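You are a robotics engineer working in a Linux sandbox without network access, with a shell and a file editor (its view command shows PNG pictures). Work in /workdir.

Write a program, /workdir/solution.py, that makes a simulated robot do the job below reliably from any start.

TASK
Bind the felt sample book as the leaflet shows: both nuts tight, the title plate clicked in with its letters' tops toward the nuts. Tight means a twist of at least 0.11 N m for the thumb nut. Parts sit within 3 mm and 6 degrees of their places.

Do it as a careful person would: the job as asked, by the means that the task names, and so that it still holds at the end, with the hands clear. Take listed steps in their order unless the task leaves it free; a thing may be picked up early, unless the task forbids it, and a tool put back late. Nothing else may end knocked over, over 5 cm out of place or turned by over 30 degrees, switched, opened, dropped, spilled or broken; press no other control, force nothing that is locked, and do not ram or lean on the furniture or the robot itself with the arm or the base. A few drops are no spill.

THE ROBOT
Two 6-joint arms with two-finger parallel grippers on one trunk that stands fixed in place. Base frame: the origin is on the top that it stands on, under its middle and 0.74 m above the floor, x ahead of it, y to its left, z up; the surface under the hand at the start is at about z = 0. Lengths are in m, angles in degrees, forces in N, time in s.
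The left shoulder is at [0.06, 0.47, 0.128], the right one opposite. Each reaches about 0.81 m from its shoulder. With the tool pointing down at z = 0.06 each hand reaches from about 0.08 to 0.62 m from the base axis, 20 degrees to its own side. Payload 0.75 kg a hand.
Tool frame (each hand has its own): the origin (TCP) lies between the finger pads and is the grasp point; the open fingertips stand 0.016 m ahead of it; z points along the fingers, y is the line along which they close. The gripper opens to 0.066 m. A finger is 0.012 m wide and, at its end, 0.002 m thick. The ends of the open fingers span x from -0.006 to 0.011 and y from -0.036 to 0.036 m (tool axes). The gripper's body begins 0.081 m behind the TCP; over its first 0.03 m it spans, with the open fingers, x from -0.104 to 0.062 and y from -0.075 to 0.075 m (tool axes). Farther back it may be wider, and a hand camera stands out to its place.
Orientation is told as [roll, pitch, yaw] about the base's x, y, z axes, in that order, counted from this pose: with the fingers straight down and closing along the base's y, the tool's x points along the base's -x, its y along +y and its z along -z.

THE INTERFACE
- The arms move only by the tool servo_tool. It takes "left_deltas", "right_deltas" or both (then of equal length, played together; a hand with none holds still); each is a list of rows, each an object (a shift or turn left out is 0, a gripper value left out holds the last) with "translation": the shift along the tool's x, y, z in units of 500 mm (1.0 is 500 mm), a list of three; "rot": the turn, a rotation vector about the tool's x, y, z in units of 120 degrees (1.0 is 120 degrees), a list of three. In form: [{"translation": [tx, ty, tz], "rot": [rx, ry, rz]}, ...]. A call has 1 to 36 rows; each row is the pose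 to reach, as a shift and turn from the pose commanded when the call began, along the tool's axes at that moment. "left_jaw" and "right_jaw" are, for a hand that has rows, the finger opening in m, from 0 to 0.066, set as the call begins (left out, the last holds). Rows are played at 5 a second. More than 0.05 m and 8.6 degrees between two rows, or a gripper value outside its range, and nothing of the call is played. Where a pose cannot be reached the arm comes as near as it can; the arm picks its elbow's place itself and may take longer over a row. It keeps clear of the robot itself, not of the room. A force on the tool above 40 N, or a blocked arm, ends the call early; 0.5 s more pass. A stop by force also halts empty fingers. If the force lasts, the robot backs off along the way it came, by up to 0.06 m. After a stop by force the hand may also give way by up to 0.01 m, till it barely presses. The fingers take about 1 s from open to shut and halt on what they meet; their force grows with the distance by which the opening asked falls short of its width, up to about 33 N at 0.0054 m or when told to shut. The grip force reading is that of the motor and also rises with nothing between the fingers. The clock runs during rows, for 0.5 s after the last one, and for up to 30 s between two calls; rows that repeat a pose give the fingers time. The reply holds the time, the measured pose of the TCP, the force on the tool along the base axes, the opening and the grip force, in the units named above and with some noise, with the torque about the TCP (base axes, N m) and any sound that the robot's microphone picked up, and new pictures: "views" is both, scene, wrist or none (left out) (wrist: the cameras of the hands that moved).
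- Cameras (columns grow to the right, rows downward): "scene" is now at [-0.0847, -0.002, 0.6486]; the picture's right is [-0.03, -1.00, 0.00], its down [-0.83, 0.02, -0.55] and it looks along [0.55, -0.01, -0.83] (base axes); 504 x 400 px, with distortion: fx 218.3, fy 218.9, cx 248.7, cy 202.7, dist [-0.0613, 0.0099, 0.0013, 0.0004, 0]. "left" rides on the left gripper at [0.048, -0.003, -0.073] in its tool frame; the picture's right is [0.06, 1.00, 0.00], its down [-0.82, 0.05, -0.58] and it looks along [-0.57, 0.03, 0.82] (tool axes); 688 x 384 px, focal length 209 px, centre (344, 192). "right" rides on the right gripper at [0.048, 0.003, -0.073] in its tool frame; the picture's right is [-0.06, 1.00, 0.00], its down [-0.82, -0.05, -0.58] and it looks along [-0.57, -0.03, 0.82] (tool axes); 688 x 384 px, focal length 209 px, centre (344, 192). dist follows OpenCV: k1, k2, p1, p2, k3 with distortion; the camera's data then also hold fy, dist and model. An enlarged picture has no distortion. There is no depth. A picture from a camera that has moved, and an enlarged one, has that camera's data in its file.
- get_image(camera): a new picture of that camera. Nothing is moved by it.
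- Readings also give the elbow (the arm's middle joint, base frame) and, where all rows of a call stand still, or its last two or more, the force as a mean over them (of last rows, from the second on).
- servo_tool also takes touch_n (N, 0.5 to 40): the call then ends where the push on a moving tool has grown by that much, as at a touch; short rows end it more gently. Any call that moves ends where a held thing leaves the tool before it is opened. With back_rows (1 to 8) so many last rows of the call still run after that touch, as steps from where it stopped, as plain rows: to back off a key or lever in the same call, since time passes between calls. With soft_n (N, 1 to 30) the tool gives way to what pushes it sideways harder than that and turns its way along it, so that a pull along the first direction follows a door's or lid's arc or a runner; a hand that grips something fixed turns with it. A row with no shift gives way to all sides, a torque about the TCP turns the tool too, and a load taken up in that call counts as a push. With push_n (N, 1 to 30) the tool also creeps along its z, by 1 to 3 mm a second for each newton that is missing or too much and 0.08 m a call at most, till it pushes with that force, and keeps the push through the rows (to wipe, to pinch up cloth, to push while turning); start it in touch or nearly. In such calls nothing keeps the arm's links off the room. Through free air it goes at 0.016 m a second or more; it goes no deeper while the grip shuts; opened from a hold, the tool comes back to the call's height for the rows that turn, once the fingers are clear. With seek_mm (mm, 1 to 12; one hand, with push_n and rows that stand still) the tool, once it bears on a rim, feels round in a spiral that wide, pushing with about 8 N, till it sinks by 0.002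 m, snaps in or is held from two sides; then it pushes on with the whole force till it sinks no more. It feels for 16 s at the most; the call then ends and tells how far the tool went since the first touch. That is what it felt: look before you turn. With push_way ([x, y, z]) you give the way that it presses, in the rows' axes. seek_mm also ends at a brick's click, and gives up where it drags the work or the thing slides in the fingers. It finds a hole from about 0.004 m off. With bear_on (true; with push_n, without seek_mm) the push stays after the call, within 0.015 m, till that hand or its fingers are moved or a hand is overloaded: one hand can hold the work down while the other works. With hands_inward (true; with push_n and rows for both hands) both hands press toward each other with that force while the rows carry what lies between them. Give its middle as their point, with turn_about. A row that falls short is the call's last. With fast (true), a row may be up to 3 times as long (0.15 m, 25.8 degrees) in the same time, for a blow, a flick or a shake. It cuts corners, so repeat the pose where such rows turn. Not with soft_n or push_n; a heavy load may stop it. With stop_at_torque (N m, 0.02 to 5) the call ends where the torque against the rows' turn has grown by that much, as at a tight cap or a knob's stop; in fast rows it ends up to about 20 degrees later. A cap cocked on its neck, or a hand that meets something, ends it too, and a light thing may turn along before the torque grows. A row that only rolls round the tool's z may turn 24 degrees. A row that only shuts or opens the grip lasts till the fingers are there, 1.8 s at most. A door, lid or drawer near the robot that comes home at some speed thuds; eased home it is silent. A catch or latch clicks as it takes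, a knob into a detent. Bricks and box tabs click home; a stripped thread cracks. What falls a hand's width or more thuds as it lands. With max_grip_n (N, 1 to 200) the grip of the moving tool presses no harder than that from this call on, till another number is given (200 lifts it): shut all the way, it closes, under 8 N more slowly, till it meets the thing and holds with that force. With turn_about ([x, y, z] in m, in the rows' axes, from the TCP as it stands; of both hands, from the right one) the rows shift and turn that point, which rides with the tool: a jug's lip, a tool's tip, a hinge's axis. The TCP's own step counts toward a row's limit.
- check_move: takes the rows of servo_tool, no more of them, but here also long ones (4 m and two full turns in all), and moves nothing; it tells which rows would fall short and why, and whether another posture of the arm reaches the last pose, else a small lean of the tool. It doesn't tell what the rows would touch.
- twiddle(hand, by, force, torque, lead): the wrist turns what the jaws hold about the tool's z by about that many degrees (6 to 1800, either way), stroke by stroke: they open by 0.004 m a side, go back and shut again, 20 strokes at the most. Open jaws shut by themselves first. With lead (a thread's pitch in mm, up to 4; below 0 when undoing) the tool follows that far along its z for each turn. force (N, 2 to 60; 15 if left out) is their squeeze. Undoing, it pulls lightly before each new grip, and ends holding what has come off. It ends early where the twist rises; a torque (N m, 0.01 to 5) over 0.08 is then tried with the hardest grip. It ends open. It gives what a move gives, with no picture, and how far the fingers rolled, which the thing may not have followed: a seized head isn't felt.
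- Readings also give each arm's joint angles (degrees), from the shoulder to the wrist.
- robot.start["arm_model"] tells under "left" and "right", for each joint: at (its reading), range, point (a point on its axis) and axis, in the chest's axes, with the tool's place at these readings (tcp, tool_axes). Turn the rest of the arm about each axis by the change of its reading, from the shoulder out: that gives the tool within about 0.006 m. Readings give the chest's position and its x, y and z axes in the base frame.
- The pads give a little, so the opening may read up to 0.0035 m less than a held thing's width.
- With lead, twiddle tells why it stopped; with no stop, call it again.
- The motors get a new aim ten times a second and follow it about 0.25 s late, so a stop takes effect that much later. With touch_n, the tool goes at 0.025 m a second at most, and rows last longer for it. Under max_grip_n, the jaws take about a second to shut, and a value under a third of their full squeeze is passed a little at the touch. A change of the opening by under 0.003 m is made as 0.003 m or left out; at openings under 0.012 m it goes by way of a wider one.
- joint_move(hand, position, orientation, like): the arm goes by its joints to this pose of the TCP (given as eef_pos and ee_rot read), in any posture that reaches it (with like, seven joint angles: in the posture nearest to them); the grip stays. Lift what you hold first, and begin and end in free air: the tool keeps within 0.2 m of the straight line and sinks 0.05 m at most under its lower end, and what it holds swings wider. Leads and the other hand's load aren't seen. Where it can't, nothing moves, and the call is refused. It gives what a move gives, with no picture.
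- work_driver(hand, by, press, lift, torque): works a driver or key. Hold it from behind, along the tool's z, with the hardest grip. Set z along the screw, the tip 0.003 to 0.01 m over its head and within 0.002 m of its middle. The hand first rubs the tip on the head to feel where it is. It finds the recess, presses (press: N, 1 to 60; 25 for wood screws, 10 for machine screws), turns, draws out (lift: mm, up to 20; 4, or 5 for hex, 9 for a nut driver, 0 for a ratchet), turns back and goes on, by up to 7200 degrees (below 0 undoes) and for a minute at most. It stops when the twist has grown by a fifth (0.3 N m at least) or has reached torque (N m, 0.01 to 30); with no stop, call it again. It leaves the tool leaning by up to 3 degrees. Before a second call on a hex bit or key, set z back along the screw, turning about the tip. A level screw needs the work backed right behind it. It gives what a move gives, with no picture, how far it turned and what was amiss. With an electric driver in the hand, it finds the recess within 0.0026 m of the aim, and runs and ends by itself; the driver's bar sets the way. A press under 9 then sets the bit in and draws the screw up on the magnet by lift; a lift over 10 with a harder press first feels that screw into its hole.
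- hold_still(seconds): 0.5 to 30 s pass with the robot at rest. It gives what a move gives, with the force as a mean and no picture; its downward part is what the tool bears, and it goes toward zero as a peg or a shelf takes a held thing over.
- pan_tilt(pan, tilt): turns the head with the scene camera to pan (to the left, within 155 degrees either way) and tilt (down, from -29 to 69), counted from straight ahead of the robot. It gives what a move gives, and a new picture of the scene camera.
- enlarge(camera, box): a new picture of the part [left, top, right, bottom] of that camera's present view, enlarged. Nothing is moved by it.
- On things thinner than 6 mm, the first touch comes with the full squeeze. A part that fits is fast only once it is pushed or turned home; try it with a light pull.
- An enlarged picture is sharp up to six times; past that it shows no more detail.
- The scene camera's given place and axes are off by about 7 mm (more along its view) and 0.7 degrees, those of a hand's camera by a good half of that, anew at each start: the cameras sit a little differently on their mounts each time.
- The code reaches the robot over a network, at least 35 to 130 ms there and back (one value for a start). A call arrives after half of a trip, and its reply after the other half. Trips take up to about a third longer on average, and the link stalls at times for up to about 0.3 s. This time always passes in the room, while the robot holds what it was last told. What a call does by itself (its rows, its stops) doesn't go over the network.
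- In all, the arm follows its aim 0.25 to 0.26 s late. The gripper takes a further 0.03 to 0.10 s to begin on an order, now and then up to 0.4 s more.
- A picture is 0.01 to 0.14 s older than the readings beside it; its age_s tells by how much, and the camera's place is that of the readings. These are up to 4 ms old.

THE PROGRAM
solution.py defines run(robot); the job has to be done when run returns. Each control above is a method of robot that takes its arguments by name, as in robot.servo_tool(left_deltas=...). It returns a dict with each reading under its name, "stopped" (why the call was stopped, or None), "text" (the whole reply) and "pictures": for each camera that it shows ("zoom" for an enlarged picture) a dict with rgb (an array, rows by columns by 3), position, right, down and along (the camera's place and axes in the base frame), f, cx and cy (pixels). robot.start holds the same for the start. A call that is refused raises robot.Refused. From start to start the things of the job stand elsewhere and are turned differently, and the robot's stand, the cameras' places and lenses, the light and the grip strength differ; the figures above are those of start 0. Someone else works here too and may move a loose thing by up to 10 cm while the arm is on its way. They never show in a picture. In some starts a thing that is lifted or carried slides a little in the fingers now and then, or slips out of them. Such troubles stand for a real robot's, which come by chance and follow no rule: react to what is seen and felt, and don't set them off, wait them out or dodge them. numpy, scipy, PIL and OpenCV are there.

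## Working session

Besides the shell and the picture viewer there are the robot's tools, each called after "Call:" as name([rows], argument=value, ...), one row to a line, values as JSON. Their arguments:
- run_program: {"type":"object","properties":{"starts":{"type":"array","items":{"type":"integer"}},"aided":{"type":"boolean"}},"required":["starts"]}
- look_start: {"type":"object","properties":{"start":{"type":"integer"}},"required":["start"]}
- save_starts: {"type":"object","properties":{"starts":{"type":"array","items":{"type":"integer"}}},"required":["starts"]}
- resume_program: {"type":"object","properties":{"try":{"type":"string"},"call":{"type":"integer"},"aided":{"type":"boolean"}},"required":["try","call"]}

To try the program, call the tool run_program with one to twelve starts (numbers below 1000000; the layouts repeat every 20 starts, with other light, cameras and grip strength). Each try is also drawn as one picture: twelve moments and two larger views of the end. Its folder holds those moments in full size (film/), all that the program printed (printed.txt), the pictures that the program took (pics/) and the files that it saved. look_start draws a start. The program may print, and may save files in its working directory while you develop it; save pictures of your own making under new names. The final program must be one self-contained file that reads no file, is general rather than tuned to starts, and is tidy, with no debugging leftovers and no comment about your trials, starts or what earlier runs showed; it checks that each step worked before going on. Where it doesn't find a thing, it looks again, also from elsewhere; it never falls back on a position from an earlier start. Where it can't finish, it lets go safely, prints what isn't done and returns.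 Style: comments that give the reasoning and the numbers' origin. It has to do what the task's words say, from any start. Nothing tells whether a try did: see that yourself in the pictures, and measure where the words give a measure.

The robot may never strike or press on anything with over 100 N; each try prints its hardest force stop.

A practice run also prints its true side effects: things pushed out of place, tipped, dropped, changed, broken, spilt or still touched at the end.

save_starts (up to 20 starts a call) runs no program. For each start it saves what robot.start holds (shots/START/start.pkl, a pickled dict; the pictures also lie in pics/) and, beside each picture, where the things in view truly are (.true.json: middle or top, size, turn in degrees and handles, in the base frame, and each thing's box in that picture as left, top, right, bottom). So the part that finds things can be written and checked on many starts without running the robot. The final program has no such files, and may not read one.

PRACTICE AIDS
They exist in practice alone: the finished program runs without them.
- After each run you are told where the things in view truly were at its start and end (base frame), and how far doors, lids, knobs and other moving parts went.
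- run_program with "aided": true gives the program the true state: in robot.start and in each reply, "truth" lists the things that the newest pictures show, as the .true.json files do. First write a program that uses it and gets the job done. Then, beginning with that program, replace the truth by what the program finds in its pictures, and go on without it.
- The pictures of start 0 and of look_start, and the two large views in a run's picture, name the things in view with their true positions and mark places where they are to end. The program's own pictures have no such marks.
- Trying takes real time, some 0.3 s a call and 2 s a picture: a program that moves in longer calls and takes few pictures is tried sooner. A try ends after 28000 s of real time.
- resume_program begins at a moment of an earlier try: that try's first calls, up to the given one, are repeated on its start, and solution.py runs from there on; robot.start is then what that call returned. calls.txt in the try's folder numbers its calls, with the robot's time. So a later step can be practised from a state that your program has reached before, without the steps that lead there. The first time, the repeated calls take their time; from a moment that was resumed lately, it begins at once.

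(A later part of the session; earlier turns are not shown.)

```bash
cd /workdir && ls && wc -l src/*.py tools/*.py && cat build.sh && cat /tmp/sub.py
```

```text
__pycache__
build.sh
pics
runs
shots
solution.py
src
start0
tools
   531 src/a_vision.py
   188 src/b_kit.py
   273 src/c_arm.py
   713 src/d_job.py
   301 tools/a_vision_old.py
    81 tools/ba.py
    30 tools/dev.py
    57 tools/fing.py
    79 tools/geom0.py
    27 tools/kin0.py
    78 tools/lk.py
    15 tools/mont.py
    19 tools/plot.py
     8 tools/rect.py
    17 tools/sabotage.py
    12 tools/summ.py
    17 tools/summ2.py
    19 tools/t1.py
    13 tools/t10.py
     8 tools/t11.py
    34 tools/t12.py
    15 tools/t13.py
    15 tools/t2.py
    29 tools/t3.py
    12 tools/t4.py
    22 tools/t5.py
    13 tools/t6.py
    14 tools/t7.py
    11 tools/t8.py
     7 tools/t9.py
    82 tools/tail.py
  2740 total
#!/bin/bash
cd /workdir
cat src/a_vision.py src/b_kit.py src/c_arm.py src/d_job.py > solution.py
if [ "$1" != final ]; then cat tools/tail.py $1 >> solution.py; fi
python -m py_compile solution.py
def sub(f,a,b,n=1):
    f='/workdir/src/'+{'a':'a_vision','b':'b_kit','c':'c_arm','d':'d_job'}[f]+'.py'
    s=open(f).read(); assert s.count(a)>=1,(f,a); assert n==0 or s.count(a)==n,(f,a,s.count(a)); open(f,'w').write(s.replace(a,b))
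def between(f,a,b,new):
    f='/workdir/src/'+{'a':'a_vision','b':'b_kit','c':'c_arm','d':'d_job'}[f]+'.py'
    s=open(f).read(); assert s.count(a)==1,(f,a,s.count(a)); i=s.index(a); j=s.index(b,i+len(a)) if b else len(s); open(f,'w').write(s[:i]+new+s[j:])
```

```bash
cd /workdir && cat src/a_vision.py
```

```text
from contextlib import suppress
from functools import lru_cache
from itertools import product

import cv2
import numpy as np
from scipy.linalg import block_diag
from scipy.ndimage import gaussian_filter1d
from scipy.spatial import ConvexHull
from scipy.spatial.transform import Rotation

MM = 0.001
DEG = np.pi / 180
UP = np.array([0.0, 0.0, 1.0])
CAMERA = "camera"
WALL = 0.7


# ---------------------------------------------------------------- poses

def pose(rot=None, at=(0, 0, 0)):
    T = np.eye(4)
    if rot is not None:
        T[:3, :3] = rot
    T[:3, 3] = at
    return T


def turn(vector):
    return Rotation.from_rotvec(vector).as_matrix()


def turn_vector(rot):
    return Rotation.from_matrix(rot).as_rotvec()


def inverse(T):
    return pose(T[:3, :3].T, -T[:3, :3].T @ T[:3, 3])


def apply(T, points):
    return np.asarray(points) @ T[:3, :3].T + T[:3, 3]


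def unit(v):
    return v / np.maximum(np.linalg.norm(v, axis=-1, keepdims=True), 1e-12)


def nudged(T, step):
    """T shifted by step[:3] and turned by step[3:] about its own origin (outer axes)."""
    return pose(turn(step[3:]) @ T[:3, :3], T[:3, 3] + step[:3])


def gap(goal, now):
    """The step for which nudged(now, step) is goal."""
    return np.r_[goal[:3, 3] - now[:3, 3], turn_vector(goal[:3, :3] @ now[:3, :3].T)]


# ---------------------------------------------------------------- shapes

class Solid:
    """A convex piece of one colour, in mm; colour None only hides what is behind it.

    A flat piece may have upright holes, each given as (x, y, radius).
    """

    def __init__(self, corners, colour, edges=True, holes=()):
        self.corners = np.array(corners, float) * MM
        self.colour = None if colour is None else np.array(colour, float)
        self.holes = np.array(holes, float) * MM
        hull = ConvexHull(self.corners)
        self.planes, face = np.unique(hull.equations.round(7), axis=0, return_inverse=True)
        face = face.ravel()
        found = []  # each edge: its two corners and the two faces that meet in it
        for i, (triangle, neighbours) in enumerate(zip(hull.simplices, hull.neighbors)):
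            for k, j in enumerate(neighbours):
                if edges and colour is not None and face[i] < face[j]:
                    found.append([*np.delete(triangle, k), face[i], face[j]])
        faces = self.planes[:, 2].argmin(), self.planes[:, 2].argmax()
        for x, y, radius in self.holes:
            for z in (self.corners[:, 2].min(), self.corners[:, 2].max()):
                found += [[len(self.corners) + k, len(self.corners) + (k + 1) % 24, *faces] for k in range(24)]
                self.corners = np.vstack([self.corners, ring(x, y, z, radius, 24)])
        self.edges = np.array(found, int).reshape(-1, 4)


def ring(x, y, z, radius, sides):
    angles = np.arange(sides) * 2 * np.pi / sides
    return np.c_[x + radius * np.cos(angles), y + radius * np.sin(angles), np.full(sides, z)]


def box(xs, ys, zs, colour, **more):
    return Solid([(x, y, z) for x in xs for y in ys for z in zs], colour, **more)


def drum(x, y, profile, colour, sides=16, **more):
    """An upright round piece; profile lists (radius, height)."""
    return Solid(np.vstack([ring(x, y, z, r, sides) for r, z in profile]), colour, **more)


def spread_of(shift, turning):
    """Covariance of a step, from standard deviations in mm and degrees (one each, or three)."""
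    return np.diag(np.r_[np.broadcast_to(shift, 3) * MM, np.broadcast_to(turning, 3) * DEG] ** 2)


def turned_spread(spread, rot):
    both = block_diag(rot, rot)
    return both @ spread @ both.T


def at_least(spread, least):
    """The spread, widened wherever it is narrower than a diagonal one."""
    scale = np.sqrt(np.outer(np.diag(least), np.diag(least)))
    values, vectors = np.linalg.eigh(spread / scale)
    return (vectors * np.maximum(values, 1)) @ vectors.T * scale


class Thing:
    """Solids at a pose T that is known within `spread`.

    A thing that rides on another, or on the CAMERA, goes with it, and its spread counts from there.
    """

    def __init__(self, name, solids, T, spread=None, rides=None):
        self.name, self.solids, self.T, self.spread, self.rides = name, solids, T, spread, rides

    def shape(self):
        return np.vstack([solid.corners for solid in self.solids])

    def corners(self):
        return apply(self.T, self.shape())


# ---------------------------------------------------------------- pictures

OPPONENTS = np.array([[1, -1, 0], [0.55, 0.55, -1.1]], np.float32)


def tones(rgb):
    """Log brightness and two hue ratios. A shadow changes the first and leaves the others."""
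    light = rgb.mean(-1, keepdims=True) + 20
    return np.concatenate([np.log(light), rgb @ OPPONENTS.T / light], -1)


def contrasts(profiles):
    """The steps in brightness and hue along colour profiles, relative to each one's mean brightness."""
    steps = np.diff(profiles, axis=1) / (profiles.mean((1, 2), keepdims=True) + 20)
    return np.concatenate([steps.mean(-1, keepdims=True), steps @ OPPONENTS.T], -1)


class View:
    """A picture, its lens, and T, where the camera is believed to be (x right, y down)."""

    def __init__(self, picture, T):
        rgb = np.ascontiguousarray(picture["rgb"])
        self.f, self.centre = picture["f"], np.array([picture["cx"], picture["cy"]]) - 0.5
        if "dist" in picture:
            K = np.array([[self.f, 0, self.centre[0]], [0, picture["fy"], self.centre[1]], [0, 0, 1]])
            plain = np.array([[self.f, 0, self.centre[0]], [0, self.f, self.centre[1]], [0, 0, 1]])
            rgb = cv2.undistort(rgb, K, np.array(picture["dist"], float), None, plain)
        self.rgb, self.T = rgb.astype(np.float32), T
        self.size = np.array(rgb.shape[1::-1])
        self.blurred = {}

    def smooth(self, scale):
        if scale not in self.blurred:
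            self.blurred[scale] = cv2.GaussianBlur(self.rgb, (0, 0), 0.7 * scale)
        return self.blurred[scale]

    def project(self, points):
        local = apply(inverse(self.T), points)
        return local[..., :2] / np.maximum(local[..., 2:], 1e-6) * self.f + self.centre

    def rays(self, pixels):
        flat = (np.asarray(pixels, float) - self.centre) / self.f
        return np.concatenate([flat, np.ones_like(flat[..., :1])], -1) @ self.T[:3, :3].T

    def on_level(self, pixels, z):
        rays = self.rays(pixels)
        return self.T[:3, 3] + rays * (z - self.T[2, 3]) / rays[..., 2:]

    def blur(self, thing):
        """By how many pixels a thing's edges may be off."""
        size = np.linalg.norm(thing.corners() - thing.T[:3, 3], axis=1).mean()
        variance = np.linalg.eigvalsh(thing.spread[:3, :3] + thing.spread[3:, 3:] * size ** 2)[-1]
        return self.f * np.sqrt(variance) / np.linalg.norm(thing.T[:3, 3] - self.T[:3, 3])

    def holds(self, pixels, margin=0):
        return np.all((pixels >= margin) & (pixels <= self.size - 1 - margin), axis=-1)


def camera_pose(picture):
    axes = np.column_stack([picture["right"], picture["down"], picture["along"]])
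    return pose(Rotation.from_matrix(axes).as_matrix(), picture["position"])


def sample(image, pixels):
    flat = np.asarray(pixels, np.float32).reshape(-1, 2)
    rows = -(-len(flat) // 1000)
    padded = np.zeros((rows * 1000, 2), np.float32)
    padded[:len(flat)] = flat
    out = cv2.remap(image, padded.reshape(rows, 1000, 2), None, cv2.INTER_LINEAR,
                    borderMode=cv2.BORDER_REPLICATE)
    return out.reshape(rows * 1000, -1)[:len(flat)].reshape(*np.shape(pixels)[:-1], -1)


def render(view, things, pixels):
    """Colour, depth and index of the thing that the model shows at these pixels.

    The colour is NaN where it is unknown: on the robot and beyond the model.
    """
    shape = pixels.shape[:-1]
    pixels = pixels.reshape(-1, 2)
    rays = view.rays(pixels)
    depth = np.full(len(rays), np.inf)
    colour = np.full((len(rays), 3), np.nan)
    owner = np.full(len(rays), -1)
    u, v = pixels.T.copy()
    for index, thing in enumerate(things):
        to_camera = inverse(view.T) @ thing.T
        eye = apply(inverse(thing.T), view.T[:3, 3])
        for solid in thing.solids:
            local = apply(to_camera, solid.corners)
            if local[:, 2].max() < 0.005:
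                continue
            flat = local[:, :2] / np.maximum(local[:, 2:], 1e-4) * view.f + view.centre
            low, high = flat.min(0), flat.max(0)
            near = np.flatnonzero((u >= low[0]) & (u <= high[0]) & (v >= low[1]) & (v <= high[1]))
            if not len(near):
                continue
            normals = solid.planes[:, :3] @ thing.T[:3, :3].T
            slope = rays[near] @ normals.T
            with np.errstate(divide="ignore", invalid="ignore"):
                t = -(solid.planes[:, :3] @ eye + solid.planes[:, 3]) / slope
            entries = np.where(slope < 0, t, -np.inf)
            face = entries.argmax(1)
            enter = entries.max(1)
            leave = np.where(slope > 0, t, np.inf).min(1)
            hit = (enter < leave) & (enter > 0) & (enter < depth[near])
            # Light comes from above: upright faces show about two thirds as bright.
            shade = 0.65 + 0.35 * np.clip(normals[face, 2], 0, 1)
            for x, y, radius in solid.holes:
                way = (rays[near] @ thing.T[:3, :3])[:, :2]
                enters, leaves = (np.linalg.norm(eye[:2] + way * d[:, None] - [x, y], axis=1) < radius
                                  for d in (enter, leave))
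                hit &= ~(enters & leaves)
                shade[enters], enter[enters] = WALL, leave[enters]
            near = near[hit]
            depth[near], owner[near] = enter[hit], index
            colour[near] = np.nan if solid.colour is None else shade[hit, None] * solid.colour
    return colour.reshape(*shape, 3), depth.reshape(shape), owner.reshape(shape)


def outline(view, thing, spacing):
    """Points on the outlines of a thing's solids, their edges' directions (its own axes), and weights."""
    eye = apply(inverse(thing.T), view.T[:3, 3])
    starts, ends, tags = [], [], []
    for number, solid in enumerate(thing.solids):
        facing = solid.planes[:, :3] @ eye + solid.planes[:, 3] > 0
        edges = solid.edges[facing[solid.edges[:, 2]] != facing[solid.edges[:, 3]]]
        starts.append(solid.corners[edges[:, 0]])
        ends.append(solid.corners[edges[:, 1]])
        tags.append(np.c_[np.full(len(edges), number), edges[:, :2]])
    starts, ends, tags = np.concatenate(starts), np.concatenate(ends), np.concatenate(tags)
    # Cut every edge into 1 mm bits, then keep one bit for each `spacing` pixels.
    counts = np.ceil(np.linalg.norm(ends - starts, axis=1) / MM).astype(int)
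    edge = np.repeat(np.arange(len(counts)), counts)
    share = (np.arange(len(edge)) - np.repeat(np.cumsum(counts) - counts, counts) + 0.5) / counts[edge]
    bit = (ends - starts)[edge] / counts[edge, None]
    points = starts[edge] + share[:, None] * (ends - starts)[edge]
    pixels = view.project(apply(thing.T, points))
    length = np.linalg.norm(view.project(apply(thing.T, points + bit)) - pixels, axis=1)
    length = np.where(view.holds(pixels, 2), np.minimum(length, spacing), 0)
    keep = np.diff(np.floor(np.cumsum(length) / spacing), prepend=0) > 0
    return points[keep], unit(bit[keep]), np.c_[tags[edge], share][keep]


class Edges:
    """The model's edges, looked for in a picture.

    Across each edge the model's colour profile is slid along the picture's, so that
    neighbouring edges and side faces are allowed for. Steps are scale / 2 pixels, and
    score holds the correlation for up to reach * scale pixels either way.
    """

    def __init__(self, view, things, wanted, scale, reach):
        self.view, self.step, self.slide = view, scale / 2, int(2 * reach)
        parts = [(things[i].T, i, *outline(view, things[i], 3.5 + 1.5 * scale)) for i in wanted]
        index = np.concatenate([np.full(len(p), i) for _, i, p, _, _ in parts])
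        tags = np.concatenate([p for _, _, _, _, p in parts])
        world = np.concatenate([apply(T, p) for T, _, p, _, _ in parts])
        ahead = np.concatenate([apply(T, p + d * 1e-4) for T, _, p, d, _ in parts])
        pixels = view.project(world)
        tangent = unit(view.project(ahead) - pixels)
        normal = tangent[:, ::-1] * [1, -1]

        def across(steps, sideways=0.0):
            return (pixels + sideways * tangent)[:, None] + steps[:, None] * normal[:, None]

        half = 8
        steps = (np.arange(-half, half) + 0.5) * self.step
        # The two profiles beside a point differ at corners, where an edge has no one normal.
        colour = render(view, things, np.stack([across(steps, -1.2), across(steps, 1.2)]))[0]
        depth = render(view, things, across(np.array([-0.02, 0.02])))[1].min(1)
        model = tones(colour.mean(0))
        jump = model[:, half] - model[:, half - 1]
        use = (np.isfinite(model).all((1, 2)) & view.holds(across(steps[[0, -1]])).all(1)
               & (depth > apply(inverse(view.T), world)[:, 2] - 0.7 * MM)
               & (np.abs(colour[0] - colour[1]).max(2).mean(1) < 6)
               & (np.linalg.norm(jump, axis=1) > 0.12))
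        pixels, tangent, normal, jump = pixels[use], tangent[use], normal[use], jump[use]
        self.index, self.points, self.tags = index[use], world[use], tags[use]
        self.pixels, self.normal = pixels, normal
        self.score = np.zeros((len(pixels), 2 * self.slide + 1))
        if not len(pixels):
            return
        # Where the hue changes, brightness gets little say, as shadows lie beside most parts.
        say = np.ones_like(jump)[:, None]
        say[:, 0, 0] = np.clip(1.1 - 3 * np.linalg.norm(jump[:, 1:], axis=1), 0.3, 1)
        model = contrasts(gaussian_filter1d(colour.mean(0)[use], 1.9, axis=1, mode="nearest")) * say
        steps = (np.arange(-half - self.slide, half + self.slide) + 0.5) * self.step
        seen = np.mean([sample(view.smooth(scale), across(steps, s)) for s in (-1.5, 0, 1.5)], axis=0)
        window = np.hanning(2 * half + 1)[1:-1]
        seen = np.lib.stride_tricks.sliding_window_view(contrasts(seen) * say, len(window), axis=1)
        power = np.einsum("nwc,nwc,w->n", model, model, window)[:, None]
        # The added power keeps faint grain from correlating as well as a real edge.
        self.score = np.einsum("nscw,nwc,w->ns", seen, model, window) / np.sqrt(
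            power * (np.einsum("nscw,nscw,w->ns", seen, seen, window) + 0.04 * power))

    def slopes(self, about):
        """How far each edge moves across itself (pixels) for a step of its thing about a point."""
        local = apply(inverse(self.view.T), self.points)
        flat = local[:, :2] / local[:, 2:]
        shift = np.c_[self.normal, -np.sum(self.normal * flat, axis=1)] * self.view.f / local[:, 2:]
        shift = shift @ self.view.T[:3, :3].T
        return np.c_[shift, np.cross(self.points - about, shift)]

    def vote(self, slopes, mean, spread):
        """The step, from a normal prior, that most edges agree with (cross-entropy search)."""
        random = np.random.default_rng(0)
        gain = np.pad(np.clip(self.score - 0.5, 0, None), ((0, 0), (1, 1)))
        rows = np.arange(len(gain))
        stiffness = np.linalg.inv(spread)
        best, cloud = mean[None], spread
        for count in (1500, 500, 500, 300, 300, 300):
            tries = best[random.integers(len(best), size=count)]
            tries = np.vstack([best, tries + random.standard_normal((count, 6)) @ np.linalg.cholesky(cloud).T])
            columns = np.rint(tries @ slopes.T / self.step).astype(int) + self.slide + 1
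            worth = gain[rows, columns.clip(0, gain.shape[1] - 1)].sum(1)
            worth -= 0.5 * np.einsum("ni,ij,nj->n", tries - mean, stiffness, tries - mean)
            best = tries[np.argsort(-worth)[:25]]
            cloud = 0.4 * np.cov(best.T) + 0.1 * cloud
        return best[0]

    def peaks(self, expected):
        """Each edge's offset (pixels) and correlation at its best peak near the expected offset."""
        offsets = np.arange(-self.slide, self.slide + 1) * self.step
        near = self.score - ((offsets - expected[:, None]) / (12 * self.step)) ** 2
        inner = self.score[:, 1:-1]
        summit = (inner >= self.score[:, :-2]) & (inner >= self.score[:, 2:])
        best = np.where(summit, near[:, 1:-1], -9).argmax(1) + 1
        rows = np.arange(len(best))
        before, peak, after = (self.score[rows, best + k] for k in (-1, 0, 1))
        fine = np.clip(0.5 * (after - before) / np.maximum(2 * peak - before - after, 1e-6), -1, 1)
        return offsets[best] + fine * self.step, np.where(summit[rows, best - 1], peak, 0)


def fit(view, things, free, levels, camera=None, marks=()):
    """Move the free things, and the camera if its spread is given, onto the picture's edges.

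    marks are things that stay put and tell where the camera is. levels lists (scale, reach)
    from coarse to fine. Returns the last edges, with how well each was met, and the
    covariance that is left (the camera's block first).
    """
    blocks = ([] if camera is None else [view]) + free
    stiffness = np.linalg.inv(block_diag(*[camera if b is view else b.spread for b in blocks]))
    believed = [b.T.copy() for b in blocks]
    riders = [[t for t in things if t.rides == (CAMERA if b is view else b)] for b in blocks]
    # A step of the camera moves all that does not ride on it, the other way.
    sways = np.array([[(t is b or t in own) - (b is view) for t in things] for b, own in zip(blocks, riders)])
    wanted = [i for i, t in enumerate(things) if t in free or t in marks or t.rides in free and t.spread is not None]
    for scale, reach in levels:
        edges = Edges(view, things, wanted, scale, reach)
        slopes = np.hstack([edges.slopes(b.T[:3, 3]) * sway[edges.index, None] for b, sway in zip(blocks, sways)])
        mean = np.concatenate([gap(T, b.T) for T, b in zip(believed, blocks)])
        wide = len(blocks) == 1 and reach > 4
        step = edges.vote(slopes, mean, np.linalg.inv(stiffness)) if wide else 0 * mean
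        for k in range(8):
            if k % 3 == 0:
                offsets, peak = edges.peaks(slopes @ step)
            miss = offsets - slopes @ step
            noise = scale * max(0.4, 0.7 ** k * reach / 4)
            # Neighbouring points share their errors, so four of them count as one.
            weight = np.clip((peak - 0.55) / 0.25, 0, 1) / (1 + (miss / noise / 2) ** 2) ** 2 / noise ** 2 / 4
            information = slopes.T @ (slopes * weight[:, None]) + stiffness
            step = np.linalg.solve(information, slopes.T @ (weight * offsets) + stiffness @ mean)
        before = [b.T for b in blocks]
        for b, own in zip(blocks, step.reshape(-1, 6)):
            b.T = nudged(b.T, own)
        for b, T, own in zip(blocks, before, riders):
            carry = b.T @ inverse(T)
            believed = [carry @ was if other in own else was for was, other in zip(believed, blocks)]
            for thing in own:
                thing.T = carry @ thing.T
    edges.miss, edges.peak, edges.offsets = offsets - slopes @ step, peak, offsets
    edges.met = (peak > 0.7) & (np.abs(edges.miss) < 1.2 * scale)
    return edges, np.linalg.inv(information)


def coarse_levels(blur):
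    """The levels that catch edges lying off by a standard deviation of `blur` pixels."""
    scale = np.clip(blur / 4, 1, 6)
    return [] if blur < 2 else [(scale, 10)] + [(scale / 2, 4)] * int(scale > 2)


def level_pose(at, yaw=0.0):
    return pose(turn(UP * yaw), at)


def from_above(centre, pixel, side):
    """An empty, square view straight down on a point from far up, x to the right."""
    return View({"rgb": np.zeros((side, side, 3)), "f": 5 / pixel, "cx": side / 2, "cy": side / 2},
                pose(np.diag([1.0, -1.0, -1.0]), centre + 5 * UP))


def all_pixels(view):
    return np.stack(np.meshgrid(*map(np.arange, view.size)), -1).astype(float)


def unlike(seen, colour):
    """How badly tones match a colour, up to 9. Brightness counts least, as shadows change it."""
    return np.minimum(np.sum(((seen - tones(colour)) / [0.35, 0.13, 0.2]) ** 2, axis=-1), 9)


def true_tones(view, things, pixels):
    """The picture's tones at these pixels, with its exposure and colour cast taken out."""
    grid = all_pixels(view)[::8, ::8]
    ratio = render(view, things, grid)[0] / (sample(view.rgb, grid) + 1)
    known = np.isfinite(ratio[..., 0])
    return tones((sample(view.rgb, pixels) + 1) * (np.median(ratio[known], axis=0) if known.any() else 1))


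def presence(view, things, thing):
    """The share of a thing's visible face that looks more like it than like what lies behind it."""
    flat = view.project(thing.corners())
    pixels = np.stack(np.meshgrid(*np.linspace(flat.min(0), flat.max(0), 60).T), -1).reshape(-1, 2)
    pixels = pixels[view.holds(pixels)]
    own, _, owner = render(view, things, pixels)
    behind = render(view, [t for t in things if t is not thing], pixels)[0]
    telling = (owner == things.index(thing)) & (unlike(tones(own), behind) > 2)
    if telling.sum() < 30:
        return 0.0
    seen = true_tones(view, things, pixels[telling])
    return np.mean(unlike(seen, own[telling]) < unlike(seen, behind[telling]))


def dark_shift(view, points, span):
    """The shift, up to span each way, that lays these points nearest to the outline of what is dark."""
    dark = cv2.threshold(view.smooth(1).mean(-1).astype(np.uint8), 0, 1, cv2.THRESH_OTSU)[1]
    distance = sum(cv2.distanceTransform(side, cv2.DIST_L2, 3) for side in (dark, 1 - dark))
    shifts = np.stack(np.meshgrid(*[np.linspace(-span, span, 25)] * 3), -1).reshape(-1, 1, 3)
    return shifts[sample(distance, view.project(points + shifts)).mean((1, 2)).argmin(), 0]


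def likely_places(view, others, part, near, allowed):
    """Where the part, laid flat, would explain the picture better than the other things do.

    Gives up to three (point that its middle is seen against, yaw), the best first.
    """
    pixel = 1.5 * MM
    ground = from_above(near, pixel, 340)
    points = ground.on_level(all_pixels(ground), near[2])
    pixels = view.project(points)
    expected = render(view, others, pixels)[0]
    usable = view.holds(pixels) & np.isfinite(expected[..., 0]) & allowed(points)
    seen = true_tones(view, others, pixels)
    misfit = np.nan_to_num(unlike(seen, expected))
    sketch = from_above(part.middle, pixel, 101)
    pattern = render(sketch, [Thing("", part.solids, np.eye(4))], all_pixels(sketch))[0]
    colours = np.unique([solid.colour for solid in part.solids], axis=0)
    gains = [((misfit - unlike(seen, colour)) * usable).astype(np.float32) for colour in colours]
    masks = [np.isclose(pattern, colour, atol=1).all(-1).astype(np.float32) for colour in colours]
    yaws = np.arange(0, 360, part.yaw_step)
    scores = np.array([sum(cv2.filter2D(gain, -1, cv2.warpAffine(mask, turning, mask.shape))
                           for gain, mask in zip(gains, masks))
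                       for turning in (cv2.getRotationMatrix2D(tuple(sketch.centre), yaw, 1) for yaw in yaws.tolist())])
    best, found = scores.max(0) / np.sum(masks) * allowed(points), []
    while len(found) < 3 and best.max() > 1.2:
        row, column = np.unravel_index(best.argmax(), best.shape)
        found.append((points[row, column], yaws[scores[:, row, column].argmax()] * DEG, best.max()))
        best[np.linalg.norm(points - points[row, column], axis=-1) < 0.8 * part.width] = 0
    return found


def ways_to_lie(view, others, part, place, yaw):
    """The poses in which the part could rest where it is seen, each as (worth, pose, spread)."""
    own = part.shape() - part.middle
    xs, ys, _ = np.linspace(own.min(0), own.max(0), 30).T
    footprint = view.project(place + np.array([(x, y, 0) for x in xs for y in ys]) @ turn(UP * yaw).T)
    behind = view.T[2, 3] + view.rays(footprint)[:, 2] * render(view, others, footprint)[1]
    # It rests on the lowest or the highest of what is under it; a rail takes up a twentieth of a page.
    floors = np.unique(np.percentile(np.clip(behind, 0, 0.05), [10, 96], method="nearest").round(3))
    ways = []
    for (worth, tilt, spread), heading, floor in product(part.postures, part.look_alike, floors):
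        rot = turn(UP * (yaw + heading)) @ turn(tilt)
        at = view.on_level(view.project(place), floor - (own @ rot[2]).min())
        ways.append((worth, pose(rot, at - rot @ part.middle), spread))
    return ways


def weigh(view, others, part, ways):
    """Fit each way to a picture. Edges that are met add to its worth and missed ones take from it."""
    weighed = []
    for worth, T, spread in ways:
        trial = Thing(part.name, part.solids, T, spread)
        edges, after = fit(view, others + [trial], [trial], coarse_levels(view.blur(trial)) + [(1.5, 3), (1, 3)])
        # The next picture's camera is itself a little off.
        weighed.append((worth + 2 * edges.met.sum() - len(edges.met), trial.T,
                        np.diag(np.minimum(np.diag(spread), np.diag(after + spread_of(1, 2))))))
    weighed.sort(key=lambda way: -way[0])
    return [way for way in weighed if way[0] > weighed[0][0] - 25]


def clearance(one, other):
    """A lower bound for the distance between two things, from their solids' face planes."""
    def gaps(thing, facing):
        corners = apply(inverse(thing.T) @ facing.T, facing.shape())
        firsts = np.cumsum([0] + [len(solid.corners) for solid in facing.solids[:-1]])
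        return np.array([np.minimum.reduceat(corners @ solid.planes[:, :3].T + solid.planes[:, 3], firsts).max(1)
                         for solid in thing.solids])
    return np.maximum(gaps(one, other), gaps(other, one).T).min()
```

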